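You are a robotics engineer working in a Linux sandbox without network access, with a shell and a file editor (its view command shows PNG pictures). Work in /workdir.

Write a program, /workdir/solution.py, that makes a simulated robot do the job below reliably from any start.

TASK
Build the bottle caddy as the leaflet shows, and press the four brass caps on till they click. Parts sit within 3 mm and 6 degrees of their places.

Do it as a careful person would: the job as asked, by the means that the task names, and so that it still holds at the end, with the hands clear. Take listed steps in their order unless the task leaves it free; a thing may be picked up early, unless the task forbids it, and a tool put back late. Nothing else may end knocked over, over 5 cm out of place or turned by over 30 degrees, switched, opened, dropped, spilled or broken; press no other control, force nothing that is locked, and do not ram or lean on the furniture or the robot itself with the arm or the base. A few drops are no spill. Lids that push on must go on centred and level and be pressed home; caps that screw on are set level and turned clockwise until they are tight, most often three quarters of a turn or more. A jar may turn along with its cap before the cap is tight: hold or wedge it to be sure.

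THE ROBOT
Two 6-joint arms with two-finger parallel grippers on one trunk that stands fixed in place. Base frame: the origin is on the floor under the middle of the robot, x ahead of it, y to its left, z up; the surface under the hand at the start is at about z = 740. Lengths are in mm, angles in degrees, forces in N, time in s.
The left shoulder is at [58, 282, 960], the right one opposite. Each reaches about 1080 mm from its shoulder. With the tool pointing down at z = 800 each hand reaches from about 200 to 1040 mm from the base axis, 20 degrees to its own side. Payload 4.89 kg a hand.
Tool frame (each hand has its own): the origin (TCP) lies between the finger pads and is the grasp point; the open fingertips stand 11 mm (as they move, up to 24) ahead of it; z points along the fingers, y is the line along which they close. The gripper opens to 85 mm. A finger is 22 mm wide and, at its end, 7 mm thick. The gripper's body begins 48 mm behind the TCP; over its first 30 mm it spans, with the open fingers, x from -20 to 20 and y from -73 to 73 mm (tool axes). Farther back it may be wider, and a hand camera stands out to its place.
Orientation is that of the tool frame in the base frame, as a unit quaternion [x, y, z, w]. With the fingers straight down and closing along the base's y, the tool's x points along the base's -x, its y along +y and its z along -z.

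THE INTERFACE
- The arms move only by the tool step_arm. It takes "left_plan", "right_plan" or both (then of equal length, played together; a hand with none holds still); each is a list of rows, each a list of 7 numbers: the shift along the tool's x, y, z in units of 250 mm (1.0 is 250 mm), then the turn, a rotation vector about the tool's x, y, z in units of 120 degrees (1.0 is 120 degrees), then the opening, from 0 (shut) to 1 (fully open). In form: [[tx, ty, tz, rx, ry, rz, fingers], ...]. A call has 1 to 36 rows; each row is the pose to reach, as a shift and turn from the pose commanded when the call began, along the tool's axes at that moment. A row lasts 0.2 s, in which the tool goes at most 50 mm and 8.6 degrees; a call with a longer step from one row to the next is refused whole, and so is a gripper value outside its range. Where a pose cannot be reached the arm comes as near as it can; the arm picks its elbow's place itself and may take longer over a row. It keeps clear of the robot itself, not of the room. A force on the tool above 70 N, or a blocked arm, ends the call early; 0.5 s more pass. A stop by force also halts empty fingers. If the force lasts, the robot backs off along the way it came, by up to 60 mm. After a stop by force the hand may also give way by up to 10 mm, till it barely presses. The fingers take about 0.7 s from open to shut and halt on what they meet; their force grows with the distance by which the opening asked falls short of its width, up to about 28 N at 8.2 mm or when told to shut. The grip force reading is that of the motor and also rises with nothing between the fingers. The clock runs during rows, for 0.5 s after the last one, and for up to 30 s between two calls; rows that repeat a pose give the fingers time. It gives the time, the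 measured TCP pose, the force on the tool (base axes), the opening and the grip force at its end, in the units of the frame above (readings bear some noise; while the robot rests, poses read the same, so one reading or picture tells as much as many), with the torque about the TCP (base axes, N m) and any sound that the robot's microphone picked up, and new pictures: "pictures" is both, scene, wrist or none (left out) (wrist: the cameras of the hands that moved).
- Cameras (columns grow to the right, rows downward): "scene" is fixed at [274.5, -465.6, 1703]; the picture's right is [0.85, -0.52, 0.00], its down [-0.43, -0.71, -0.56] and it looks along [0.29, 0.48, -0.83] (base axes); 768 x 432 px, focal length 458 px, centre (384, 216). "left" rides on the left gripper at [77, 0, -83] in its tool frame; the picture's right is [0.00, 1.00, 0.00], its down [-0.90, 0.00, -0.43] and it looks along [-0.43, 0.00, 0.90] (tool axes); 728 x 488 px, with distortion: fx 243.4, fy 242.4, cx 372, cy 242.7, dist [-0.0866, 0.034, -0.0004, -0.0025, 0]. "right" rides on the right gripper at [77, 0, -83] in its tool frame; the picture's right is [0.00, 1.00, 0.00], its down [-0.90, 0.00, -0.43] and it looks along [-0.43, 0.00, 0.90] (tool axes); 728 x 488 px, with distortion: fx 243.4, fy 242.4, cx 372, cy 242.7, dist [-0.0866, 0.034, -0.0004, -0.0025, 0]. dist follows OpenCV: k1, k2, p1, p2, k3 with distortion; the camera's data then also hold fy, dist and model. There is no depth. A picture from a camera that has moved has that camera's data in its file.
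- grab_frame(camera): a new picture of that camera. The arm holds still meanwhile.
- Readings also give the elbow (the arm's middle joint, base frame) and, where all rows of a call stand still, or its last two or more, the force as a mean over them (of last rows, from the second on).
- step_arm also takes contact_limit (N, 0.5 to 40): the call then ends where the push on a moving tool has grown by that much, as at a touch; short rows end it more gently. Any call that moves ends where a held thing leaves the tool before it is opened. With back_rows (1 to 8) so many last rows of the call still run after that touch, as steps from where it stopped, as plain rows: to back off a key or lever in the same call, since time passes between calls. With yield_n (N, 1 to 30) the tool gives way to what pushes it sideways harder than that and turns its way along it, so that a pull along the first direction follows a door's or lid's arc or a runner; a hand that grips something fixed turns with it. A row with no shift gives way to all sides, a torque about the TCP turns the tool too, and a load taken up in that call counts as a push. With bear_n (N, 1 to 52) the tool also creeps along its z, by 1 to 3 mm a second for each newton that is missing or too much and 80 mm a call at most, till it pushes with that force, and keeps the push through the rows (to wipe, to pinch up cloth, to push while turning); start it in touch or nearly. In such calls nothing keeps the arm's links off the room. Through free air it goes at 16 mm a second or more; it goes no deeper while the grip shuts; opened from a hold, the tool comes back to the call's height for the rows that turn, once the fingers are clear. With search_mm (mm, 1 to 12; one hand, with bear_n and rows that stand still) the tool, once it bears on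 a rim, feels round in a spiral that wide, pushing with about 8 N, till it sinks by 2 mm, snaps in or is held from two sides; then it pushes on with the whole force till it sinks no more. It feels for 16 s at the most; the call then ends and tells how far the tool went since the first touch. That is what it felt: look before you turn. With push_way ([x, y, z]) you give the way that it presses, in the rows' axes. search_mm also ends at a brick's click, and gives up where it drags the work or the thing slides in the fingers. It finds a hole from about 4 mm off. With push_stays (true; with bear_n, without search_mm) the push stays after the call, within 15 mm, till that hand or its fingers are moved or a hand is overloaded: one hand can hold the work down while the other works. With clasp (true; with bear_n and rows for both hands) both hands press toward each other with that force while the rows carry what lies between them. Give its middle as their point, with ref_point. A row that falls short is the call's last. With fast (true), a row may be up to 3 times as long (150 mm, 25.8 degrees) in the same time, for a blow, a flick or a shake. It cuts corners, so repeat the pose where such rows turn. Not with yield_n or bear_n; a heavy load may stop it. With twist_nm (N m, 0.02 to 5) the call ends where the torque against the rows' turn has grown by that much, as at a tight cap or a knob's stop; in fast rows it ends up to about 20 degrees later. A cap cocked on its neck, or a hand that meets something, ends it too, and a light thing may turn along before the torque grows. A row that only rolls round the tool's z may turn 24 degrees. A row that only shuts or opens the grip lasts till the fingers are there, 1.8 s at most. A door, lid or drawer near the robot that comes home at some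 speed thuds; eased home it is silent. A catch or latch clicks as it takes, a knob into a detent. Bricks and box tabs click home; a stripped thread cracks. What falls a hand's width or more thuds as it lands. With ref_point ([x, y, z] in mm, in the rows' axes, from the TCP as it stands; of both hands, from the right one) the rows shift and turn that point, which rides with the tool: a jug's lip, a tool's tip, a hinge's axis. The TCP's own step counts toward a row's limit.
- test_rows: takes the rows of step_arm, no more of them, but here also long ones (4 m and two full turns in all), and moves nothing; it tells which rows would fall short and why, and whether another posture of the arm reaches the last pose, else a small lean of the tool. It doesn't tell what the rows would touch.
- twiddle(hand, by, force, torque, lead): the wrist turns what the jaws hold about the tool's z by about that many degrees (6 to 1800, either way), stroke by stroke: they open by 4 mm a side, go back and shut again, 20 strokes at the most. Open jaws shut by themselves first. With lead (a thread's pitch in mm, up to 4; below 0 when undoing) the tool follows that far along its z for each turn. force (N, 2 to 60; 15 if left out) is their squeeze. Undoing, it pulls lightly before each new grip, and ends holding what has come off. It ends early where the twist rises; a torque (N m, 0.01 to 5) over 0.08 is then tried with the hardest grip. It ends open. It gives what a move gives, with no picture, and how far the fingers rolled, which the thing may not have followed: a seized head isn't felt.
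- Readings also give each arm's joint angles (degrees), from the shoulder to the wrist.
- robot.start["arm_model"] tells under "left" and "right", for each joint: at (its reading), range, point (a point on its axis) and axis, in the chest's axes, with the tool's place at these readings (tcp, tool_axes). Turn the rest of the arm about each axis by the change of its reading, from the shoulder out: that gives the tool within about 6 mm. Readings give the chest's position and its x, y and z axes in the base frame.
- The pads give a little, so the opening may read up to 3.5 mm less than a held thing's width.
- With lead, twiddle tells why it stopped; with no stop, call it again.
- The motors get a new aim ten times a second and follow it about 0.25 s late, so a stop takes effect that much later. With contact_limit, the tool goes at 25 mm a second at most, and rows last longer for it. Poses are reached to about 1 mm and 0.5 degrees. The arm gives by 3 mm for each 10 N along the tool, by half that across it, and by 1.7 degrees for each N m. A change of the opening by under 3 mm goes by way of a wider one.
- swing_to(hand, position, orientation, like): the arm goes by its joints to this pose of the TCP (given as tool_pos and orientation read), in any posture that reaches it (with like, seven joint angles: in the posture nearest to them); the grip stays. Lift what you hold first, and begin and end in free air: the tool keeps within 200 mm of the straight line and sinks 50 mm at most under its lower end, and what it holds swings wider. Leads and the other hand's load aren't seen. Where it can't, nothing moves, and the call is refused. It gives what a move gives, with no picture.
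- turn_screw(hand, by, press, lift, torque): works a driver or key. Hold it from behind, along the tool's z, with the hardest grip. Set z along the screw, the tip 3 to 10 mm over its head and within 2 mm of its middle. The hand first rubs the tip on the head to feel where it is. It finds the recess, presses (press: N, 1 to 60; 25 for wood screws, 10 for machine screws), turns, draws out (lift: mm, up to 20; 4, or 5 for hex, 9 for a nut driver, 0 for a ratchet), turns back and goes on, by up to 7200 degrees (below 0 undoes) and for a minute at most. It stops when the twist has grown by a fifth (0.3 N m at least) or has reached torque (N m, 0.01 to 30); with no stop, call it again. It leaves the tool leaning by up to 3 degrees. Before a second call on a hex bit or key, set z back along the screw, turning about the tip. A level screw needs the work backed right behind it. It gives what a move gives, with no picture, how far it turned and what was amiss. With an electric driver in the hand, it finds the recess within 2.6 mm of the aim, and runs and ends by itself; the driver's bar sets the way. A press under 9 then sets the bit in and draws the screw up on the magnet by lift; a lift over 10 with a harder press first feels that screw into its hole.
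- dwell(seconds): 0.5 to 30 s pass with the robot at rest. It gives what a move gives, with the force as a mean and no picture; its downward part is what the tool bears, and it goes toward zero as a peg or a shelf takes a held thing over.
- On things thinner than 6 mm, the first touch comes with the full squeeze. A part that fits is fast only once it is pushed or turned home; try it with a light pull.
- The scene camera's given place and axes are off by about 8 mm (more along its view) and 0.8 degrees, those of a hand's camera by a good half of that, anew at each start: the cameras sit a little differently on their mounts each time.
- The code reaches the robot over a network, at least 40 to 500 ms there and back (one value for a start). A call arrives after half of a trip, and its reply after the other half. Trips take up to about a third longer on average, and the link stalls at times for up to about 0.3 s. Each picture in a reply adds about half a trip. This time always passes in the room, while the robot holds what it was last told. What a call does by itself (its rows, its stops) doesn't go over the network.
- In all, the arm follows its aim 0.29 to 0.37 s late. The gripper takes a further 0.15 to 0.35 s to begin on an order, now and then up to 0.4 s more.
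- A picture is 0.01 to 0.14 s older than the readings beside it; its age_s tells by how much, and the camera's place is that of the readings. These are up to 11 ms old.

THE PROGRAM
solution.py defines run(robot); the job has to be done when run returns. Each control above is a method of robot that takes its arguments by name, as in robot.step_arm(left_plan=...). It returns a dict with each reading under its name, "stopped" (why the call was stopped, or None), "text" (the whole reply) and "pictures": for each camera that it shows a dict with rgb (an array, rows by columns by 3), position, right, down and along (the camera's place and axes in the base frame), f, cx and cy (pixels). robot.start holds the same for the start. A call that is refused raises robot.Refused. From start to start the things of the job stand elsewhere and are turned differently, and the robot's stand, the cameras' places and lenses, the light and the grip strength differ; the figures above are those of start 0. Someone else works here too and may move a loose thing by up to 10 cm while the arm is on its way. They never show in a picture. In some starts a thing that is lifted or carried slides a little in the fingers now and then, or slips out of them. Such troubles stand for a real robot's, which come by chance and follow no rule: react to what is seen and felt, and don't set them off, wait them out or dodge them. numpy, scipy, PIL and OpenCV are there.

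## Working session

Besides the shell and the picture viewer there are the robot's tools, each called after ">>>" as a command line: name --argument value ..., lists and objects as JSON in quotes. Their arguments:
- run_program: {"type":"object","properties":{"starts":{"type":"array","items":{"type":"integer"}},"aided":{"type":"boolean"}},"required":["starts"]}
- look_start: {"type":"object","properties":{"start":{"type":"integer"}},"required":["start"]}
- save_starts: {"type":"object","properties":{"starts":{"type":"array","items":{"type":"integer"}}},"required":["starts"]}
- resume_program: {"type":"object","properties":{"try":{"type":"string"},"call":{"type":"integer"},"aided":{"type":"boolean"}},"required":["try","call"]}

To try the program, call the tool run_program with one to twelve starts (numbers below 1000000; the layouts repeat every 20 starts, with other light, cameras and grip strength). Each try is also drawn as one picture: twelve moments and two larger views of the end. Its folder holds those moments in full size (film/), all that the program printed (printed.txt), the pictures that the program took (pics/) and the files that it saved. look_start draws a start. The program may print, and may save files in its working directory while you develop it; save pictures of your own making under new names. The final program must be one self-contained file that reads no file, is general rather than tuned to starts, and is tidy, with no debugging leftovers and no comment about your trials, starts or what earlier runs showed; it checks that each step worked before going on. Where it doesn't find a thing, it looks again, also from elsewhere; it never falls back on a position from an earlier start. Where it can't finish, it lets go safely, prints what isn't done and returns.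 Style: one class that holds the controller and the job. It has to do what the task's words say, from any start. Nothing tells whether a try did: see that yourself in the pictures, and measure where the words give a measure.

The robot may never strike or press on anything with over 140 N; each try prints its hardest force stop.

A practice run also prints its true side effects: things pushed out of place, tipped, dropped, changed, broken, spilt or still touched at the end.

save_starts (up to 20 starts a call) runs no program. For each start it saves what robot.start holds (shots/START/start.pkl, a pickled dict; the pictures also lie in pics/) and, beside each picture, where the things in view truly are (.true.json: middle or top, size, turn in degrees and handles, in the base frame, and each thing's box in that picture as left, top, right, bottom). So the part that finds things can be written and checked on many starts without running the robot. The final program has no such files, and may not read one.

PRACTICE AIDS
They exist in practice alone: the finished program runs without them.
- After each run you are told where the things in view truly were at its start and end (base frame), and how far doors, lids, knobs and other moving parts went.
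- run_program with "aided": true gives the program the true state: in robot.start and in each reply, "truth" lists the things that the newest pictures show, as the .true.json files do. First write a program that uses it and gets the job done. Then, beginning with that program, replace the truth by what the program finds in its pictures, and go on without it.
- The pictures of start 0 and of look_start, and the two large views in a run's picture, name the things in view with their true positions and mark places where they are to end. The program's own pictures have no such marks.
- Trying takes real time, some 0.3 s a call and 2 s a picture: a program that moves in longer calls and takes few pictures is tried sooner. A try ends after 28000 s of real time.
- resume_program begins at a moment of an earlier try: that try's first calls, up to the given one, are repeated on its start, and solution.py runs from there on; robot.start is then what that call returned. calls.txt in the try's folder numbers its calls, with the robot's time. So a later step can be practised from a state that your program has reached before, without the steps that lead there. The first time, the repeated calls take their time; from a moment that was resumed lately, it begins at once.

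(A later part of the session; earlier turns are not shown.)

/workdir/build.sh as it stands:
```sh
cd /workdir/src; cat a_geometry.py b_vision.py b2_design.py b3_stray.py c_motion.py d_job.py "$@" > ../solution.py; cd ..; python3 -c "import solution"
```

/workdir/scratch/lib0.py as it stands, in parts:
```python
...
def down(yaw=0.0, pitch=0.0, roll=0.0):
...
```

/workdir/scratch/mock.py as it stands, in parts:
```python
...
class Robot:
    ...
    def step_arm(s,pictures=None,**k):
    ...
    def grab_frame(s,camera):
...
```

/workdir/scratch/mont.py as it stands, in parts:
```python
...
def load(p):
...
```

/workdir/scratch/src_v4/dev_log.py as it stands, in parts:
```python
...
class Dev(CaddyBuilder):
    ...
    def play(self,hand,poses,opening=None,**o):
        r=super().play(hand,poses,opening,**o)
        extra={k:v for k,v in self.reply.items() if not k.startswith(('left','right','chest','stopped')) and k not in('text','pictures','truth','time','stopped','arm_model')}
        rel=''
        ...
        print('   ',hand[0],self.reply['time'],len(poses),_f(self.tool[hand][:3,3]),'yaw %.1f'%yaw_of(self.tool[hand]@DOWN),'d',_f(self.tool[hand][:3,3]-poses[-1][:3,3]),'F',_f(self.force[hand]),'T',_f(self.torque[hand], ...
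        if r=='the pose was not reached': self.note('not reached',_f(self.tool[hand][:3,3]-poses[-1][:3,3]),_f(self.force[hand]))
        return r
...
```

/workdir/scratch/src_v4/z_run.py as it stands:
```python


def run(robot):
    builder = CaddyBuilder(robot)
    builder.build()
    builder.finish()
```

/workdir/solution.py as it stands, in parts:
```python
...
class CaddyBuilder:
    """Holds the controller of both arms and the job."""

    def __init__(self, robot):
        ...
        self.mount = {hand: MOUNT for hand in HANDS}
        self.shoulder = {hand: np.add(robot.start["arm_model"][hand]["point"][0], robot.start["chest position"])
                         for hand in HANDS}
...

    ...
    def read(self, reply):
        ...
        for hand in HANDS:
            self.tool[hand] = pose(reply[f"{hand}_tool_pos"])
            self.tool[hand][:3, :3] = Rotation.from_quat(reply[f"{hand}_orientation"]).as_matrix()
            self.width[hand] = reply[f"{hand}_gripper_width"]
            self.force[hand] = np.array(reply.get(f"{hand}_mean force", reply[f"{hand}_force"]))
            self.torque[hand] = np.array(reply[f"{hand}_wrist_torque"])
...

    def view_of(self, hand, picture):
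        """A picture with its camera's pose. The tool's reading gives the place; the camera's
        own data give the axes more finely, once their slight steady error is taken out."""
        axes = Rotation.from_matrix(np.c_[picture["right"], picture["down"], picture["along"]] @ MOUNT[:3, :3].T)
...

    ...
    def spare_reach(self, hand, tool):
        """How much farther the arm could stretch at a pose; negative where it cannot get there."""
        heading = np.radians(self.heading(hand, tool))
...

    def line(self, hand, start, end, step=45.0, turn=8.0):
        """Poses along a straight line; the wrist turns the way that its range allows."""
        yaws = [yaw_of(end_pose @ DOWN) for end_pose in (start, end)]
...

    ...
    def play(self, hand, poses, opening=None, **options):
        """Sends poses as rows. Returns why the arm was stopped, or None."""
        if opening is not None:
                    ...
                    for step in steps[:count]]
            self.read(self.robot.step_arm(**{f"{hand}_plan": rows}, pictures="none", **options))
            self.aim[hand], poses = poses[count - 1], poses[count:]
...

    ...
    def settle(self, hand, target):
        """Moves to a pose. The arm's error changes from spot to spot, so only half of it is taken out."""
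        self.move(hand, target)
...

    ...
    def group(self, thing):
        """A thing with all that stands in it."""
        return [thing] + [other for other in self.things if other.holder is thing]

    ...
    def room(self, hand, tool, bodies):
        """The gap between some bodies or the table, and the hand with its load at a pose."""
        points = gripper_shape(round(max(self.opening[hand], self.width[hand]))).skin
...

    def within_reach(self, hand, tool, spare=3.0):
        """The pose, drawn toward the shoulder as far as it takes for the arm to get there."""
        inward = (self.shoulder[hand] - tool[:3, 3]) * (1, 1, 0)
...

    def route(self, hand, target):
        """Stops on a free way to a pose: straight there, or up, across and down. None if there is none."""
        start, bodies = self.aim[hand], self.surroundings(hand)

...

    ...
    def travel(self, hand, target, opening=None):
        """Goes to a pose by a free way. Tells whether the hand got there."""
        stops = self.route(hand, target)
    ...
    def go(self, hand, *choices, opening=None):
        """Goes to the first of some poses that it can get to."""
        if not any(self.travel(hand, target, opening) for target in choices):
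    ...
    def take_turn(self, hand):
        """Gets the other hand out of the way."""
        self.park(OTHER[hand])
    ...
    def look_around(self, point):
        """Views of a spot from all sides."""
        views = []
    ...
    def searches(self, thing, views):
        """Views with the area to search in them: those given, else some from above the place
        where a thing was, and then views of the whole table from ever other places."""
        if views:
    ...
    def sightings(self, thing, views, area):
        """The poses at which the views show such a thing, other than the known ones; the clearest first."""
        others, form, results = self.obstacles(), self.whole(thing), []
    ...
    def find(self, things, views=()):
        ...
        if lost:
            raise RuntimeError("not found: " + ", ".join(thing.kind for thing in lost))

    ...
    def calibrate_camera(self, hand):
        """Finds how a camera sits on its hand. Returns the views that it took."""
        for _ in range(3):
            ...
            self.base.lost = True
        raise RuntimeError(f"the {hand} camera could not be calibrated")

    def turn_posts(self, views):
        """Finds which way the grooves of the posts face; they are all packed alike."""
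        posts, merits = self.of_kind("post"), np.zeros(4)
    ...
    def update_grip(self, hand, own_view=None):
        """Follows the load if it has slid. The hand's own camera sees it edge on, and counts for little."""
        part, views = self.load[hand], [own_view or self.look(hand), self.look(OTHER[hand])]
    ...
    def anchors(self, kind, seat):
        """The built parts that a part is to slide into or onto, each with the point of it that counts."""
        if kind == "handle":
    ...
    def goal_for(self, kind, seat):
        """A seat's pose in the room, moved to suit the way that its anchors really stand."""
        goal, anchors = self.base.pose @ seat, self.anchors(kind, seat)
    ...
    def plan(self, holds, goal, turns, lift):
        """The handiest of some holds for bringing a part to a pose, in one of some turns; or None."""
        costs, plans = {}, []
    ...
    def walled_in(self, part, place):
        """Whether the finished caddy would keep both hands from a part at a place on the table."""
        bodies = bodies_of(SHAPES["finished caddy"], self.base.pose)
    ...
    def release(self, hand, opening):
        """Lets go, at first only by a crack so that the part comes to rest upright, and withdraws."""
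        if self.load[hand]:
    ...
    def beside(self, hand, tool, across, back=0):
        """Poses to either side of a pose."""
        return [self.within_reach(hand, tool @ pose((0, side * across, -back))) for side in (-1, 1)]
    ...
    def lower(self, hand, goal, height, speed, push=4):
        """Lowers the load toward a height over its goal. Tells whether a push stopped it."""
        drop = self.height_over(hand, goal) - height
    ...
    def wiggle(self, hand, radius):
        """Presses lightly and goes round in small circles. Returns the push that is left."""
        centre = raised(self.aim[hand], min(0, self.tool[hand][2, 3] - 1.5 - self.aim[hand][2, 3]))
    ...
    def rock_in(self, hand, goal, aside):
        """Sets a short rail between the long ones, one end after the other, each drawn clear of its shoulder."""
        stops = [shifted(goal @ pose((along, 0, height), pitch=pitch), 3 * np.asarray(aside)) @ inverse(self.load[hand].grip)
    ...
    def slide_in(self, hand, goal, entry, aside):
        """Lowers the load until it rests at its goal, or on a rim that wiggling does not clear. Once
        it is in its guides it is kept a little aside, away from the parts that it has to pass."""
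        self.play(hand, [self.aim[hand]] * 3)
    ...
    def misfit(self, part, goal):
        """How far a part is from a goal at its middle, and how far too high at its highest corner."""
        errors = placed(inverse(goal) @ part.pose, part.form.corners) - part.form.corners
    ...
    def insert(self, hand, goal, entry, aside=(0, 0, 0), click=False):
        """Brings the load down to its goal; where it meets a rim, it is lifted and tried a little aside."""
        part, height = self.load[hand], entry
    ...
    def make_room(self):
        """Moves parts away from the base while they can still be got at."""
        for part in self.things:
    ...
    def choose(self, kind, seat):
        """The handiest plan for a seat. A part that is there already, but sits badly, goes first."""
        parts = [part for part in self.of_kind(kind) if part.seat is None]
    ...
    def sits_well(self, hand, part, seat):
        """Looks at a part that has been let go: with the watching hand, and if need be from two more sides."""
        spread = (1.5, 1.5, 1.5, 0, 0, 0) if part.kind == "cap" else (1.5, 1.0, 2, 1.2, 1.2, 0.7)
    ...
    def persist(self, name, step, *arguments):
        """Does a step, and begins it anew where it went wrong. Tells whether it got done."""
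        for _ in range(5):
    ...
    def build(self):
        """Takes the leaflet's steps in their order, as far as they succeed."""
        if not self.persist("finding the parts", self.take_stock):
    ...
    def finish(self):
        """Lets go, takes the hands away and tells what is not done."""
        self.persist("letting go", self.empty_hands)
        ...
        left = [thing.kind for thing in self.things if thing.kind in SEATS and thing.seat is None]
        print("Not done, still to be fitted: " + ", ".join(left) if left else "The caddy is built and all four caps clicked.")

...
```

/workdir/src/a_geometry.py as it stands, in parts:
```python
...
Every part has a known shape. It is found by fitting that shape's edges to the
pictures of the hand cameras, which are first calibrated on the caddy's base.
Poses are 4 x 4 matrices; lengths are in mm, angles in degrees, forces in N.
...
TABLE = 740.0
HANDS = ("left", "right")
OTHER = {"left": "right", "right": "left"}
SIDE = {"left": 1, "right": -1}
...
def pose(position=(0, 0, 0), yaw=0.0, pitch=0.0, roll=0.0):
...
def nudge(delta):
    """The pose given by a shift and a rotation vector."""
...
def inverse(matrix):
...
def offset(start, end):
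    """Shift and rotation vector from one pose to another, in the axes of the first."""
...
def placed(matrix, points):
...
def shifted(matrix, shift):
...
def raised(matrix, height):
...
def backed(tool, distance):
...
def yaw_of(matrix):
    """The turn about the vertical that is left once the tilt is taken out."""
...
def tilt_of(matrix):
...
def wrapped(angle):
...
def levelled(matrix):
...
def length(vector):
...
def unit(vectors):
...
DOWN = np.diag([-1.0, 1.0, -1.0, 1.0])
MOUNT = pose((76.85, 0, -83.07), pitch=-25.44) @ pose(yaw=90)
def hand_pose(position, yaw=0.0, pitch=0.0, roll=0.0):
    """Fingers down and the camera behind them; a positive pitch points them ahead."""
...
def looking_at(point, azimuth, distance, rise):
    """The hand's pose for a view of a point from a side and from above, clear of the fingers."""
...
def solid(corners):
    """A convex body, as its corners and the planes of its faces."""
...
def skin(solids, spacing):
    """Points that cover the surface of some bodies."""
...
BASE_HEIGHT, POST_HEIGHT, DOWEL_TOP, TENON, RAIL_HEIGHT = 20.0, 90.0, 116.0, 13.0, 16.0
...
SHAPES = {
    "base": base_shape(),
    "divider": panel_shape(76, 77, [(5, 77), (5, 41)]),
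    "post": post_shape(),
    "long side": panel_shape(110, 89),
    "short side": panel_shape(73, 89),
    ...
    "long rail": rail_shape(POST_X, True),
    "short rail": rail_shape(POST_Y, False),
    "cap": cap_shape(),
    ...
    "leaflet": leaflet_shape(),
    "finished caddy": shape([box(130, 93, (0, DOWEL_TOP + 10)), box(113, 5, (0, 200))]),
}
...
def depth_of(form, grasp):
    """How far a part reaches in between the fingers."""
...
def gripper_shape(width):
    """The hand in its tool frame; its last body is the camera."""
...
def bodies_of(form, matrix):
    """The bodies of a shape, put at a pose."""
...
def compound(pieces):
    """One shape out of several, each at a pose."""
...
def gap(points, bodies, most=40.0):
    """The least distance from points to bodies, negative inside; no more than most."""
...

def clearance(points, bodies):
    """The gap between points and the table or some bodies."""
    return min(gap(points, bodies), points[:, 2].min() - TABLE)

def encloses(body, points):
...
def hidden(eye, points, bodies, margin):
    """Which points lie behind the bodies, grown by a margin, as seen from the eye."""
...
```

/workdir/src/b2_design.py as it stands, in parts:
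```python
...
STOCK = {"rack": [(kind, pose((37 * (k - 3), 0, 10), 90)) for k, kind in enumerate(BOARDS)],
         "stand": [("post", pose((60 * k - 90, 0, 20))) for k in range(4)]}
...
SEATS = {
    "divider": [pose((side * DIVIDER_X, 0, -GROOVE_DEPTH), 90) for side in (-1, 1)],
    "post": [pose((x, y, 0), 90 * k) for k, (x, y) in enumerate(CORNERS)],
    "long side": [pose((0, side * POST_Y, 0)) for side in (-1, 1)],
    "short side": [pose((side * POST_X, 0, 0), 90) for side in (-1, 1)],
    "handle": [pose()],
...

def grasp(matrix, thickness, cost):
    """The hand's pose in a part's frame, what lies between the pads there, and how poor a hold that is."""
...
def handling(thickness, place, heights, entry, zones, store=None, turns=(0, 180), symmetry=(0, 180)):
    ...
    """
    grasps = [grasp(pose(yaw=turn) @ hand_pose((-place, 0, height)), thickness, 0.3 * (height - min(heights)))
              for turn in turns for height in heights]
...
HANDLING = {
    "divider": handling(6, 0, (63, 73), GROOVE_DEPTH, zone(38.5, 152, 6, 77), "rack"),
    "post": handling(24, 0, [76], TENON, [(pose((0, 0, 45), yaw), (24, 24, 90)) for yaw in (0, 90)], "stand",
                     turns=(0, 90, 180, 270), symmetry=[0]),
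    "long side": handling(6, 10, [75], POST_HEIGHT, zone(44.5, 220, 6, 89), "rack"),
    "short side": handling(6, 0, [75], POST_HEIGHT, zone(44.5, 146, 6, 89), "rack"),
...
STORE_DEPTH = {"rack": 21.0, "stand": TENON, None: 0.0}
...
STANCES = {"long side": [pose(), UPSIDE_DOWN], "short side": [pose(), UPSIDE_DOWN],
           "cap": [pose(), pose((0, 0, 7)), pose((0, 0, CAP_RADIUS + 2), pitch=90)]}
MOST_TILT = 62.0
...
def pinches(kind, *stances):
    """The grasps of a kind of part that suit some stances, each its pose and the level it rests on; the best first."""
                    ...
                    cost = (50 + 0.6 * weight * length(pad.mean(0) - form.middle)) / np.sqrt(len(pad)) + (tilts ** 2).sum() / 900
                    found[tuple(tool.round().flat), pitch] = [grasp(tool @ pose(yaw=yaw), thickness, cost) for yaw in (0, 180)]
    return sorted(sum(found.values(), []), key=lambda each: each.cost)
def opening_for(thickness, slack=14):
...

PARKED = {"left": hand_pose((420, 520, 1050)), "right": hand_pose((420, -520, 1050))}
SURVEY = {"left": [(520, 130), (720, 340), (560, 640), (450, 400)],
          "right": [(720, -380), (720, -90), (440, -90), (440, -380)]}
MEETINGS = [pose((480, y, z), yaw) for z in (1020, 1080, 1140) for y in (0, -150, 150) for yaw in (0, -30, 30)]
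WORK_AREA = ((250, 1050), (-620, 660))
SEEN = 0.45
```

```bash
cd /workdir && cat > src/c_motion.py <<'EOF'


class CaddyBuilder:
    """Holds the controller of both arms and the job."""

    def __init__(self, robot):
        self.robot = robot
        self.reply = robot.start
        self.tool, self.width, self.force, self.aim, self.opening = {}, {}, {}, {}, {}
        self.mount = {hand: MOUNT for hand in HANDS}
        self.shoulder = {hand: np.add(robot.start["arm_model"][hand]["point"][0], robot.start["chest position"])
                         for hand in HANDS}
        self.twists = {hand: [] for hand in HANDS}
        self.load = {hand: None for hand in HANDS}
        self.calibrated = self.clicked = False
        self.read(robot.start)
        for hand in HANDS:
            self.aim[hand], self.opening[hand] = self.tool[hand], min(85.0, self.width[hand])
        self.things, self.tried, self.table = [], [], None
        self.furniture = {kind: self.add(kind) for kind in ("leaflet", "base", "rack", "stand")}
        self.base = self.furniture["base"]
        self.parts = [self.add(kind, place, self.furniture[store]) for store in STOCK for kind, place in STOCK[store]]
        self.parts += [self.add(kind) for kind in SEATS if not HANDLING[kind].store for _ in SEATS[kind]]

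    # ------------------------------------------------------------ controller

    def read(self, reply):
        """Takes in the readings of a reply, and notices a load that is gone."""
        self.reply = reply
        for hand in HANDS:
            self.tool[hand] = pose(reply[f"{hand}_tool_pos"])
            self.tool[hand][:3, :3] = Rotation.from_quat(reply[f"{hand}_orientation"]).as_matrix()
            self.width[hand] = reply[f"{hand}_gripper_width"]
            self.force[hand] = np.array(reply.get(f"{hand}_mean force", reply[f"{hand}_force"]))
        heard = reply.get("heard") or ""
        if "snap" in heard or "pop" in heard:
            self.clicked = heard.rfind("snap") > heard.rfind("pop")
        for hand, part in self.load.items():
            if part:
                before, part.pose = part.pose, self.tool[hand] @ part.grip
                if self.width[hand] < part.span / 2 or f"({hand} hand): the held thing left" in (reply["stopped"] or ""):
                    part.pose[:3, 3] = (before[:3, 3] + part.pose[:3, 3]) / 2
                    self.lose(part)
                    self.aim.update(self.tool)
                    raise RuntimeError(f"the {part.kind} slipped out of the fingers")

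    def view_of(self, hand, picture):
        """A picture with its camera's pose. The tool's reading gives the place; the camera's
        own data give the axes more finely, once their slight steady error is taken out."""
        axes = Rotation.from_matrix(np.c_[picture["right"], picture["down"], picture["along"]] @ MOUNT[:3, :3].T)
        self.twists[hand].append((Rotation.from_matrix(self.tool[hand][:3, :3]) * axes.inv()).as_rotvec())
        tool = self.tool[hand].copy()
        tool[:3, :3] = (Rotation.from_rotvec(np.mean(self.twists[hand][-12:], 0)) * axes).as_matrix()
        self.tool[hand] = tool
        fingers = self.hand_bodies(hand)[:-1] + self.hand_bodies(OTHER[hand])
        loads = [body for part in self.load.values() if part for body in bodies_of(part.form, part.pose)]
        return SimpleNamespace(hand=hand, rgb=picture["rgb"], tool=tool, camera=tool @ self.mount[hand], weight=1.0,
                               fingers=fingers, hands=fingers + loads,
                               focal=(picture["f"], picture.get("fy", picture["f"])),
                               centre=(picture["cx"] - 0.5, picture["cy"] - 0.5), dist=picture.get("dist", np.zeros(5)))

    def look(self, hand):
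        return self.view_of(hand, self.robot.grab_frame(camera=hand)["pictures"][hand])

    def posture(self, hand, tool):
        """How the arm stands with the tool at a pose: the heading of its plane, the turn of its
        last joint, how far its two long links stretch, and the corners of its wrist."""
        wrist = placed(tool, (0, 0, -242))
        x, y, _ = wrist - self.shoulder[hand]
        heading = np.arctan2(y, x) + SIDE[hand] * np.arcsin(min(1, 134 / np.hypot(x, y)))
        across = np.array([-np.sin(heading), np.cos(heading), 0])
        link = unit(np.cross(tool[:3, 2], across))
        knuckle = wrist - 100 * link
        return SimpleNamespace(heading=np.degrees(heading), turn=np.degrees(np.arctan2(-link @ tool[:3, 1], -link @ tool[:3, 0])),
                               stretch=length(np.cross(knuckle - self.shoulder[hand], across)),
                               corners=np.array([wrist, knuckle, knuckle + SIDE[hand] * 127 * across]))

    def spare_reach(self, hand, tool):
        """How much farther the arm could stretch at a pose; negative where it cannot get there."""
        arm = self.posture(hand, tool)
        return min(808 - arm.stretch, arm.stretch - 152, 10 * (168 - abs(arm.turn)), 10 * (58 + SIDE[hand] * arm.heading))

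    def line(self, hand, start, end, step=45.0, turn=8.0):
        """Poses along a straight line; the wrist turns the way that its range allows."""
        first, last = (self.posture(hand, tool) for tool in (start, end))
        yaws = [yaw_of(tool @ DOWN) for tool in (start, end)]
        leans = [pose(yaw=-yaw) @ tool for yaw, tool in zip(yaws, (start, end))]
        swing = last.turn - first.turn + wrapped(last.heading - first.heading)
        swing += wrapped(yaws[1] - yaws[0] - swing)
        lean, shift = offset(*leans) * (0, 0, 0, 1, 1, 1), end[:3, 3] - start[:3, 3]
        count = int(max(length(shift) / step, (abs(swing) + length(lean)) / turn)) + 1
        poses = []
        for share in np.arange(1, count + 1) / count:
            poses.append(pose(yaw=yaws[0] + share * swing) @ leans[0] @ nudge(share * lean))
            poses[-1][:3, 3] = start[:3, 3] + share * shift
        return poses

    def arrived(self, hand):
        miss = offset(self.aim[hand], self.tool[hand])
        return max(length(miss[:3]), length(miss[3:])) < 6 + 0.4 * length(self.force[hand])

    def play(self, hand, poses, opening=None, **options):
        """Sends poses as rows. Returns why the arm was stopped, or None."""
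        if opening is not None:
            self.opening[hand] = min(85, opening)
        while poses:
            steps = [offset(self.aim[hand], target) for target in poses[:36]]
            count = next((i for i, step in enumerate(steps) if length(step[3:]) > 170), len(steps))
            rows = [[*map(float, step[:3] / 250), *map(float, step[3:] / 120), float(self.opening[hand] / 85)]
                    for step in steps[:count]]
            self.read(self.robot.step_arm(**{f"{hand}_plan": rows}, pictures="none", **options))
            self.aim[hand], poses = poses[count - 1], poses[count:]
            if not (self.reply["stopped"] or poses or self.arrived(hand)):
                self.read(self.robot.dwell(seconds=0.7))
            if self.reply["stopped"] or not (poses or self.arrived(hand)):
                self.aim[hand] = self.tool[hand]
                return self.reply["stopped"] or "the pose was not reached"
        return None

    def move(self, hand, *targets, step=45.0, turn=8.0, **options):
        poses = []
        for target in targets:
            poses += self.line(hand, poses[-1] if poses else self.aim[hand], target, step, turn)
        return self.play(hand, poses + poses[-1:], **options)

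    def grip(self, hand, opening):
        return self.play(hand, [self.aim[hand]] * 2, opening)

    def settle(self, hand, target):
        """Moves to a pose. The arm's error changes from spot to spot, so only half of it is taken out."""
        self.move(hand, target)
        error = self.tool[hand][:3, 3] - target[:3, 3]
        if length(np.cross(error, target[:3, 2])) > 0.8:
            self.move(hand, shifted(self.aim[hand], -0.5 * error))

    # ------------------------------------------------------------ the things on the table

    def add(self, kind, matrix=np.eye(4), holder=None):
        """A thing's holder is what it stands in. In a hand, its grip is its pose there and its span what lies
        between the pads. Its seat is its place on the base once it is built in. It is lost until it is found."""
        self.things.append(SimpleNamespace(kind=kind, form=SHAPES[kind], pose=matrix, holder=holder,
                                           grip=None, span=0, seat=None, lost=holder is None))
        return self.things[-1]

    def of_kind(self, kind):
        return [thing for thing in self.things if thing.kind == kind]

    def group(self, thing):
        """A thing with all that stands in it."""
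        return [thing] + [other for other in self.things if other.holder is thing]

    def whole(self, thing):
        return compound([(each.form, inverse(thing.pose) @ each.pose) for each in self.group(thing)])

    def put(self, thing, matrix):
        change = matrix @ inverse(thing.pose)
        for each in self.group(thing):
            each.pose = change @ each.pose
        thing.lost = False

    def unload(self, part):
        part.grip = None
        self.load = {hand: None if load is part else load for hand, load in self.load.items()}

    def lose(self, thing):
        self.unload(thing)
        thing.lost, thing.holder, thing.seat = True, None, None

    def astray(self, part):
        """Whether a part lies otherwise than the kit came."""
        return part.holder is None and (HANDLING[part.kind].store is not None or tilt_of(part.pose) > 4)

    def known(self, *skipped):
        return [thing for thing in self.things
                if thing.grip is None and not (thing.holder or thing).lost and all(thing is not s for s in skipped)]

    def obstacles(self, *skipped):
        return [body for thing in self.known(*skipped) for body in bodies_of(thing.form, thing.pose)]

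    # ------------------------------------------------------------ getting about

    def hand_bodies(self, hand):
        return bodies_of(gripper_shape(round(self.width[hand])), self.tool[hand])

    def surroundings(self, hand):
        """All that a hand has to keep clear of; a lost thing may still be where it was."""
        things = [thing for thing in self.things if thing is not self.load[hand] and not (thing.lost and thing.kind in SEATS)]
        return [body for thing in things for body in bodies_of(thing.form, thing.pose)] + self.hand_bodies(OTHER[hand])

    def room(self, hand, tool, bodies):
        """The gap between some bodies or the table, and the hand with its load at a pose."""
        part = self.load[hand]
        points = gripper_shape(round(max(self.opening[hand], self.width[hand]))).skin
        return clearance(placed(tool, np.r_[points, placed(part.grip, part.form.skin)] if part else points), bodies)

    def within_reach(self, hand, tool, spare=3.0):
        """The pose, drawn toward the shoulder as far as it takes for the arm to get there."""
        inward = unit((self.shoulder[hand] - tool[:3, 3]) * (1, 1, 0))
        nearer = (shifted(tool, inward * distance) for distance in range(0, 200, 5))
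        return next((each for each in nearer if self.spare_reach(hand, each) >= spare), tool)

    def route(self, hand, target):
        """Stops on a free way to a pose: straight there, or up, across and down. None if there is none."""
        start, bodies = self.aim[hand], self.surroundings(hand)

        def free(a, b, margin):
            poses = self.line(hand, a, b, 18, 8)
            return (all(self.spare_reach(hand, tool) > -4 for tool in poses)
                    and all(self.room(hand, tool, bodies) >= margin for tool in poses))

        ends = [min(4, self.room(hand, tool, bodies)) - 2 for tool in (start, target)]
        if ends[1] < -2 or self.spare_reach(hand, target) <= -4:
            return None
        for margin in (30, 18) if self.load[hand] else (18,):
            if free(start, target, margin):
                return [target]
            for upright, height in product((False, True), np.arange(max(start[2, 3], target[2, 3]), 1200, 20)):
                up, over = (raised(levelled(tool @ DOWN) @ DOWN if upright else tool, height - tool[2, 3])
                            for tool in (start, target))
                up, over = self.within_reach(hand, up, 0), self.within_reach(hand, over, 0)
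                if free(up, over, margin) and free(start, up, ends[0]) and free(over, target, ends[1]):
                    return [up, over, target]
        return None

    def travel(self, hand, target, opening=None):
        """Goes to a pose by a free way. Tells whether the hand got there."""
        stops = self.route(hand, target)
        if stops is None:
            return False
        poses = []
        for stop in stops:
            here = poses[-1] if poses else self.aim[hand]
            if length(offset(here, stop)) > 0.5 or stop is target:
                poses += self.line(hand, here, stop, 40) + [stop]
        if self.play(hand, poses):
            return False
        return opening is None or abs(opening - self.opening[hand]) < 1 or not self.grip(hand, opening)

    def go(self, hand, *choices, opening=None):
        """Goes to the first of some poses that it can get to."""
        if not any(self.travel(hand, target, opening) for target in choices):
            raise RuntimeError(f"the {hand} hand found no free way")

    def park(self, hand):
        if length(offset(self.aim[hand], PARKED[hand])) > 10:
            self.go(hand, PARKED[hand], raised(PARKED[hand], 80))

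    def take_turn(self, hand):
        """Gets the other hand out of the way."""
        self.park(OTHER[hand])
EOF
python3 - <<'EOF'
import pickle
s=pickle.load(open('/workdir/shots/0/start.pkl','rb'))
print([k for k in s if k not in('pictures',)]); print(s.get('stopped','NOKEY'))
EOF
```

```text
['stopped', 'text', 'time', 'left_tool_pos', 'left_orientation', 'left_force', 'left_wrist_torque', 'left_gripper_width', 'left_gripper_force', 'left_joint angles', 'left_elbow', 'right_tool_pos', 'right_orientation', 'right_force', 'right_wrist_torque', 'right_gripper_width', 'right_gripper_force', 'right_joint angles', 'right_elbow', 'chest position', 'chest axes', 'arm_model']
None
```

```bash
cd /workdir && cat > src/d_job.py <<'EOF'

    # ------------------------------------------------------------ finding

    def look_down(self, hand, spots):
        self.take_turn(hand)
        return [self.look(hand) for x, y in spots
                if any(self.travel(hand, self.within_reach(hand, hand_pose((x, y, z), pitch=-20))) for z in (1020, 1080))]

    def survey(self, shift=(0, 0)):
        return [view for hand in HANDS for view in self.look_down(hand, np.add(SURVEY[hand], shift))]

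    def searches(self, thing, views):
        """Views with the area to search in them: those given, else some from above the place
        where a thing was, and then views of the whole table from ever other places."""
        if views:
            yield views, WORK_AREA
        else:
            x, y, _ = thing.pose[:3, 3]
            spots = [(x + 30, y - 140), (x + 190, y), (x + 30, y + 140)]
            yield self.look_down("left" if y > 40 else "right", spots), ((x - 260, x + 260), (y - 260, y + 260))
        for shift in ((-60, 70), (50, -80), (0, 0)):
            yield self.survey(shift), WORK_AREA

    def sightings(self, thing, views, area):
        """The poses at which the views show such a thing, other than the known ones; the clearest first."""
        others, form, results = self.obstacles(), self.whole(thing), []
        variants = [pose((x, 0, 0), yaw) for x in (0, -37, 37) for yaw in (0, 180)] if thing.kind == "rack" else [pose()]
        for rank, guess in enumerate([thing.pose] + candidates(thing.kind, views, area, others)):
            if thing.kind != "leaflet" and abs(yaw_of(inverse(thing.pose) @ guess)) > 90:
                guess = guess @ pose(yaw=180)
            near = clearest(views, placed(guess, thing.form.skin), others, 2 if self.calibrated else 1)
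            for variant in variants:
                found = fit(near, form, guess @ variant, (7, 7, 0.3 if self.calibrated else 2, 0, 0, 2.5), others)
                if found.support > SEEN and found.count > 15:
                    results.append((found.support - 0.03 * rank, raised(found.pose, guess[2, 3] - found.pose[2, 3])))
        poses = []
        for _, matrix in sorted(results, key=lambda result: -result[0]):
            if gap(placed(matrix, thing.form.skin), others) > -4:
                poses.append(matrix)
                others = others + bodies_of(thing.form, matrix)
        return poses

    def find(self, things, views=()):
        """Looks on the table for those of some things that are lost, until all are found."""
        lost = [thing for thing in things if thing.lost]
        for views, area in self.searches(lost[0], views) if lost else ():
            for kind in dict.fromkeys(thing.kind for thing in lost):
                alike = [thing for thing in lost if thing.kind == kind]
                for thing, matrix in zip(alike, self.sightings(alike[0], views, area)):
                    self.put(thing, matrix)
            lost = [thing for thing in lost if thing.lost]
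            if not lost:
                return
        if lost:
            raise RuntimeError("not found: " + ", ".join(thing.kind for thing in lost))

    def calibration_views(self, hand):
        side, centre = SIDE[hand], self.base.pose[:3, 3]
        x, y, _ = centre - self.shoulder[hand]
        ahead = np.degrees(np.arctan2(y, x))
        views = []
        for yaw, pitch, across, distance in ((0, -15, 150, 220), (0, 25, 0, 190), (0, -15, -150, 220), (0, -38, 0, 180),
                                             (-90, -38, 0, 180), (-90, 0, 0, 110), (90, 0, 0, 110), (90, -38, 0, 180),
                                             (160, -10, 0, 150)):
            tool = hand_pose(centre, ahead + side * yaw, pitch) @ pose((-45, side * across, -distance))
            for lift in range(0, 150, 30):
                tried = self.within_reach(hand, raised(tool, lift), 10)
                if self.room(hand, tried, self.obstacles()) >= 35 and self.travel(hand, tried):
                    views.append(self.look(hand))
                    break
        return views

    def calibrate_camera(self, hand):
        """Finds how a camera sits on its hand. Returns the views that it took."""
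        for _ in range(3):
            self.find([self.base])
            self.take_turn(hand)
            views = self.calibration_views(hand)
            found = calibrate(views, self.base.pose, self.obstacles(self.base)) if len(views) > 4 else None
            if found and min(found.supports) > 0.35 and np.median(found.supports) > 0.6:
                self.mount[hand], self.base.pose = found.mount, found.pose
                return views
            self.lose(self.base)
        raise RuntimeError(f"the {hand} camera could not be calibrated")

    def turn_posts(self, views):
        """Finds which way the grooves of the posts face; they are all packed alike."""
        posts, merits = self.of_kind("post"), np.zeros(4)
        for post in posts:
            others = self.obstacles(post)
            near = clearest(views, placed(post.pose, post.form.skin), others, 3)
            merits += [fit(near, post.form, post.pose @ turn, (2, 2, 0.5, 0.5, 0.5, 2), others).support
                       for turn in HANDLING["post"].turns]
        for post in posts:
            post.pose = post.pose @ HANDLING["post"].turns[merits.argmax()]

    def take_stock(self):
        """Finds all things and calibrates both cameras. The table reaches at least as far as the things do."""
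        views = self.survey()
        self.find(self.furniture.values(), views)
        views += self.calibrate_camera("right") + self.calibrate_camera("left")
        self.calibrated = True
        for view in views:
            view.camera = view.tool @ self.mount[view.hand]
        for thing in (self.furniture[kind] for kind in ("leaflet", "rack", "stand")):
            near = clearest(views, placed(thing.pose, thing.form.skin), self.obstacles(*self.group(thing)), 3)
            self.measure(thing, near, (6, 6, 0, 0, 0, 1))
        self.turn_posts(views)
        self.find(self.parts, views)
        self.table = solid(np.concatenate([placed(thing.pose, thing.form.skin) for thing in self.things]))

    # ------------------------------------------------------------ finding again

    def look_around(self, point, rise):
        """Views of a spot from all sides."""
        views = []
        for hand in HANDS:
            self.take_turn(hand)
            for azimuth, slope in ((35, 0.57), (90, 0.73), (145, 0.57), (-90, 0.13)):
                tools = [self.within_reach(hand, looking_at(point, SIDE[hand] * azimuth, slope * rise, rise + more))
                         for more in (0, 50, 100)]
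                if any(self.room(hand, tool, self.obstacles()) > 30 and self.travel(hand, tool, 85) for tool in tools):
                    views.append(self.look(hand))
        return views

    def vacant(self, part, holder):
        """The places for a part, on the base or in its store, that no other part takes up."""
        places = SEATS[part.kind] if holder is self.base else [
            place for kind, place in STOCK[holder.kind] if HANDLING[kind].thickness == HANDLING[part.kind].thickness]
        taken = [(inverse(holder.pose) @ other.pose)[:3, 3] for other in self.parts if other.holder is holder and other is not part]
        return [place for place in places if all(length(place[:3, 3] - point) > 25 for point in taken)]

    def homes(self, part):
        holders = filter(None, (self.base, self.furniture.get(HANDLING[part.kind].store)))
        return [(holder, place) for holder in holders for place in self.vacant(part, holder)]

    def trace(self, part, views, *guesses):
        """The fit of a lost part that some views bear out best: at a guess, in a vacant place, or lying anyhow."""
        known = compound([(thing.form, thing.pose) for thing in self.known()])
        turns = HANDLING[part.kind].turns if part.kind == "post" else [pose()]
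        fits = [close_fit(views, part.form, holder.pose @ place @ turn, (3, 1.5, 1, 1, 0.5, 1), known.solids)
                for (holder, place), turn in product(self.homes(part), turns)]
        fits += [best_fit(views, part.form, [guess], known.solids) for guess in guesses]
        fits += (stray_caps if part.kind == "cap" else stray_wood)(views, part.form, known)
        return max(fits, key=lambda found: found.support)

    def take_in(self, part):
        """Notes what a part that was found again stands in, and whether it is built in; a cap has to have clicked."""
        how, clicked, part.seat = HANDLING[part.kind], part.seat is not None, None
        for holder, place in self.homes(part):
            misses = [np.abs(offset(holder.pose @ place @ turn, part.pose)) for turn in how.turns]
            if any((miss < (20, 5, how.entry + 4, 16, 5, 16)).all() for miss in misses):
                part.holder = holder
                seat, miss = min(((place @ turn, miss) for turn, miss in zip(how.symmetry, misses)), key=lambda pair: pair[1][5])
                if holder is self.base and miss[5] < 16 and self.sits_in(part, seat) and (clicked or part.kind != "cap"):
                    part.seat = seat

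    def check_neighbours(self, part, views):
        """Gives up as lost the parts that the views of a fallen one no longer show in their places."""
        for other in self.known(part, *self.furniture.values()):
            points, others = placed(other.pose, other.form.skin), self.obstacles(other)
            if gap(points, bodies_of(part.form, part.pose), 100) < 100:
                found = fit(clearest(views, points, others, 3), other.form, other.pose, (2, 2, 1, 1, 1, 1), others)
                if found.count > 60 and found.support < GONE:
                    self.lose(other)

    def locate(self, part):
        """Finds a part that has fallen or been moved, near where it was or ever farther off, and makes sure from close by."""
        last = part.pose[:2, 3]
        for x, y in [last] + sorted(SEARCH, key=lambda spot: length(spot - last)):
            found = self.trace(part, self.look_around(np.array([x, y, TABLE + 30]), 300))
            if found.support > SEEN:
                self.put(part, found.pose)
                views = self.look_around(placed(part.pose, part.form.middle), 190)
                self.lose(part)
                found = self.trace(part, views, found.pose)
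                if found.support > SURE:
                    self.put(part, rested(part.kind, found.pose))
                    self.take_in(part)
                    self.check_neighbours(part, views)
                    return
        raise LookupError(f"a {part.kind} is nowhere on the table")

    # ------------------------------------------------------------ measuring

    def measure(self, thing, views, spread, point=(0, 0, 0), widen=1):
        """Refines a thing's pose from some views; the fit that it returns tells whether the thing was seen.
        spread holds about a point of the thing, and is widened by a factor if the fit is poor."""
        form, others, pivot = self.whole(thing), self.obstacles(*self.group(thing)), thing.pose @ pose(point)
        found = fit(views, form, thing.pose, spread, others, pivot)
        if found.support < 0.7 and widen > 1:
            wider = fit(views, form, thing.pose, np.multiply(spread, widen), others, pivot)
            found = wider if wider.support > found.support + 0.1 else found
        crowded = len(self.group(thing)) > 1 or thing.holder is self.furniture["rack"]
        found.seen = found.support > (GONE if crowded else SEEN)
        if found.seen:
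            self.put(thing, found.pose)
        return found

    def measure_base(self, views):
        return self.measure(self.base, views, (2, 2, 0, 0, 0, 1), widen=4)

    def post_watcher(self, hand, goal, height):
        """Brings the free hand to where its camera sees best how the other one's load comes down from a height to a goal."""
        part, watcher, choices = self.load[hand], OTHER[hand], []
        stops = (raised(goal, height), goal)
        points = np.concatenate([placed(stop, part.form.skin[::len(part.form.skin) // 60 + 1]) for stop in stops])
        tools = [stop @ inverse(part.grip) for stop in stops]
        above, below = (bodies_of(gripper_shape(round(self.width[hand])), tool) for tool in tools)
        screens, bodies = self.obstacles() + above, self.surroundings(watcher) + above + below
        for azimuth, rise in product(range(30, 151, 20), (120, 220)):
            tool = looking_at(points.mean(0), SIDE[watcher] * azimuth, 300, rise)
            if self.spare_reach(watcher, tool) > 10 and self.room(watcher, tool, bodies) > 30:
                eye = (tool @ MOUNT)[:3, 3]
                facing = abs(tools[0][:3, 1] @ unit(eye - points.mean(0)))
                choices.append(((0.3 + facing) * (1 - hidden(eye, points, screens, -1).mean()), tool))
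        return any(self.travel(watcher, tool, 85) for _, tool in sorted(choices, key=lambda choice: -choice[0])[:4])

    def measure_grip(self, views, part, tool, widen, slide):
        """Where a part sits between the pads, if it has slid down by about so much; they leave it three ways to move."""
        bare = [SimpleNamespace(**{**vars(view), "hands": view.fingers}) for view in views]
        guess = tool @ pose(-slide * unit(tool[2, :3] * (1, 0, 1))) @ part.grip
        spread = np.array([2.0 * widen, 0.2, 2.0 * widen, 0.2, 2.0 * widen, 0.2])
        found = fit(bare, part.form, guess, spread, self.obstacles(), tool)
        found.support *= min(1, found.count / 12)
        return found

    def update_grip(self, hand, own_view=None, tolerance=1.0):
        """Follows the load if it has slid. The hand's own camera sees it edge on, and counts for little."""
        part, views = self.load[hand], [own_view or self.look(hand), self.look(OTHER[hand])]
        views[0] = SimpleNamespace(**{**vars(views[0]), "weight": 0.03})
        found = self.measure_grip(views, part, self.tool[hand], 1, 0)
        if found.support < 0.8:
            wider = max((self.measure_grip(views, part, self.tool[hand], 4, slide) for slide in (0, 12, 24, 36)),
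                        key=lambda each: each.support)
            found = wider if wider.support > found.support + 0.1 else found
        grip = inverse(self.tool[hand]) @ found.pose
        change = offset(np.eye(4), grip @ inverse(part.grip))
        if found.support > SEEN and max(np.abs(change[[0, 2, 4]]) / (1.0, 1.5, 0.8)) > tolerance:
            part.grip, part.pose = grip, found.pose

    def anchors(self, kind, seat):
        """The built parts that a part is to slide into or onto, each with the point of it that counts."""
        if kind == "handle":
            return [(divider, (0, 0, 77)) for divider in self.of_kind("divider")]
        if kind in ("divider", "post"):
            return []
        posts = sorted(self.of_kind("post"), key=lambda post: length(post.seat[:2, 3] - seat[:2, 3]))
        height = POST_HEIGHT if "side" in kind else DOWEL_TOP
        return [(post, (0, 0, height)) for post in posts[:1 if kind == "cap" else 2]]

    def goal_for(self, kind, seat):
        """A seat's pose in the room, moved to suit the way that its anchors really stand."""
        goal, anchors = self.base.pose @ seat, self.anchors(kind, seat)
        if not anchors:
            return goal
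        meant = np.array([placed(self.base.pose @ thing.seat, point) for thing, point in anchors])
        real = np.array([placed(thing.pose, point) for thing, point in anchors])
        headings = [np.angle(complex(*(points[-1] - points[0])[:2]), deg=True) for points in (meant, real)]
        return shifted(goal, (real - meant).mean(0) * (1, 1, 0)) @ pose(yaw=wrapped(headings[1] - headings[0]))

    def misfit(self, part, goal):
        """How far a part is from a goal at its middle, and how far too high at its highest corner."""
        errors = placed(part.pose, part.form.corners) - placed(goal, part.form.corners)
        return length(errors.mean(0)), errors[:, 2].max()

    def sits_in(self, part, seat):
        distance, rise = self.misfit(part, self.base.pose @ seat)
        return distance < 2.8 and rise < 3.3

    # ------------------------------------------------------------ planning

    def cost_at(self, hand, tool, opening, bodies, lift):
        """How awkward it is to bring the hand to a pose and away from it; infinite if it cannot be done."""
        arm, tilt, points = self.posture(hand, tool), tilt_of(tool @ DOWN), gripper_shape(opening).skin
        if tilt > 25 and (tilt > MOST_TILT + 8 or arm.stretch < 152 + 4 * tilt or clearance(arm.corners, bodies, 80) < 70):
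            return np.inf
        ways, room = (raised, backed) if tilt > 5 else (raised,), 25.0
        spare = min(self.spare_reach(hand, way(tool, distance)) for way in ways for distance in (0, lift))
        if spare < 2 or placed(tool, points)[:, 2].min() < TABLE + 0.5:
            return np.inf
        for distance, way in product((0, 30, 70), ways):
            room = gap(placed(way(tool, distance), points), bodies, room)
            if room < 0.5:
                return np.inf
        tries = sum(other == hand and length(offset(before, tool)) < 8 for other, before in self.tried)
        return (arm.turn / 90) ** 2 + 20 / spare + 25 / room + 8 * tries

    def best_opening(self, hand, tool, thickness, bodies, lift):
        """The cost of a pose with the fingers well open or, in a tight spot, barely; and that opening."""
        wide, narrow = opening_for(thickness), opening_for(thickness, 5)
        cost = self.cost_at(hand, tool, wide, bodies, lift)
        return (cost, wide) if cost < 6 else min((cost, wide), (6 + self.cost_at(hand, tool, narrow, bodies, lift), narrow))

    def holds(self, part, place, grasps, bodies=None, hands=HANDS):
        """The ways to take hold of a part at a place by some grasps."""
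        bodies = self.obstacles(part) if bodies is None else bodies
        for grasp, hand in product(grasps, hands):
            lift = depth_of(part.form, grasp.pose) + 15
            cost, opening = self.best_opening(hand, place @ grasp.pose, grasp.thickness, bodies, lift)
            if cost < np.inf:
                yield SimpleNamespace(part=part, hand=hand, grasp=grasp, opening=opening, cost=cost + grasp.cost)

    def plan(self, holds, goal, turns, lift):
        """The handiest of some holds for bringing a part to a pose, in one of some turns; or None."""
        costs, plans = {}, []
        for hold in holds:
            bodies = self.obstacles(hold.part)
            for turn in turns:
                tool = goal @ turn @ hold.grasp.pose
                key = (hold.hand, *(tool[:3].round(1) + 0.0).flat)
                costs[key] = costs.get(key) or self.best_opening(hold.hand, tool, hold.grasp.thickness, bodies, lift)
                plans.append(SimpleNamespace(hold=hold, turn=turn, goal=goal @ turn, opening=costs[key][1],
                                             cost=hold.cost + costs[key][0], giver=None))
        return cheapest(plans)

    def plan_seat(self, part, place, seat):
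        how = HANDLING[part.kind]
        return self.plan(self.holds(part, levelled(place), how.grasps), self.base.pose @ seat, how.symmetry, how.entry + 15)

    def walled_in(self, part, place):
        """Whether the finished caddy would keep both hands from a part at a place on the table."""
        bodies = bodies_of(SHAPES["finished caddy"], self.base.pose)
        bodies += [body for thing in self.furniture.values() for body in bodies_of(thing.form, thing.pose)]
        return all(hold.cost > 12 for hold in self.holds(part, levelled(place), HANDLING[part.kind].grasps, bodies))

    def free_places(self, part):
        """Where a part can be left: vacant places of its store, else on the table; those midway between the arms first."""
        store, bodies = self.furniture.get(HANDLING[part.kind].store), self.obstacles(part)
        if store:
            places = [store.pose @ place for place in self.vacant(part, store)]
        else:
            places = [pose((x, y, TABLE), yaw) for x in range(360, 760, 25) for y in range(-400, 400, 25)
                      for yaw in ((0,) if part.kind == "cap" else (0, 90, 45, 135))]
        for place in sorted(places, key=lambda place: length(place[:2, 3] - (500, 0))):
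            points = placed(raised(place, 1), part.form.skin)
            if store or encloses(self.table, points) and gap(points, bodies) > 30 and not self.walled_in(part, place):
                yield place

    def plan_down(self, hold, places, stance):
        """The plan for leaving a part in a stance, at the first of some places that suits a hold; or None."""
        turns = [turn @ stance for turn in HANDLING[hold.part.kind].turns]
        return next(filter(None, (self.plan([hold], place, turns, 50) for place in places)), None)

    def plan_hand_over(self, giver, grasps, places):
        """The plan for the other hand to take a part from a hold, by one of some grasps, and to put it down; or None."""
        part, taker, bodies = giver.part, OTHER[giver.hand], self.obstacles(giver.part)
        for grasp in (grasp for grasp in grasps if can_meet(giver.grasp, grasp)):
            frame = meeting_frame(**{giver.hand: giver.grasp.pose, taker: grasp.pose})
            for meeting in (each @ inverse(frame) for each in MEETINGS):
                holds = [*self.holds(part, meeting, [giver.grasp], bodies, [giver.hand]),
                         *self.holds(part, meeting, [grasp], bodies, [taker])]
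                if len(holds) == 2:
                    plan = self.plan_down(holds[1], places, pose())
                    if plan:
                        plan.giver, plan.meeting, plan.cost = giver, meeting, plan.cost + giver.cost + holds[0].cost
                        return plan
                    break
        return None

    def plan_relay(self, part, holds, seat=None):
        """How to bring a part to a free place, with one hand or by way of both; with a seat, to a place from
        which a hand can take it there. holds gives the holds of the part that also suit some stances."""
        places = list(islice((place for place in self.free_places(part) if seat is None or self.plan_seat(part, place, seat)), 24))
        for stance in STANCES.get(part.kind, [pose()]):
            plans = (self.plan_down(hold, places, stance) for hold in islice(holds((stance, 0)), 80))
            plan = cheapest(islice(filter(None, plans), 16))
            if plan:
                return plan
        grasps = HANDLING[part.kind].grasps + pinches(part.kind, (pose(), 0))
        return cheapest(islice(filter(None, (self.plan_hand_over(hold, grasps, places) for hold in islice(holds(), 40))), 6))

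    # ------------------------------------------------------------ handling

    def grasp_pose(self, hold):
        """The hand's pose for a hold; a part that leans in its holder is taken as if it stood straight under the hand."""
        part, grasp = hold.part, hold.grasp.pose
        if self.astray(part):
            return part.pose @ grasp
        return pose(placed(part.pose, grasp[:3, 3]), yaw_of(part.pose)) @ pose(-grasp[:3, 3]) @ grasp

    def beside(self, hand, tool, across, back=0):
        """Poses to either side of a pose."""
        return [self.within_reach(hand, tool @ pose((0, side * across, -back))) for side in (-1, 1)]

    def sight(self, hold):
        """Comes down over a part and measures it from two places."""
        hand, part, views = hold.hand, hold.part, []
        spread = (3, 3, 0.5, 1, 0.3, 2) if part.holder else (3, 3, 0.5, 0, 0, 0 if part.kind == "cap" else 2)
        point = (0, 0, part.form.corners[:, 2].max())
        if self.astray(part):
            spread, point = (1, 1, 1, 0.3, 0.3, 0.3), part.form.middle
        for across, height in ((70 if part.holder is self.furniture["rack"] else 0, 85), (0, 30)):
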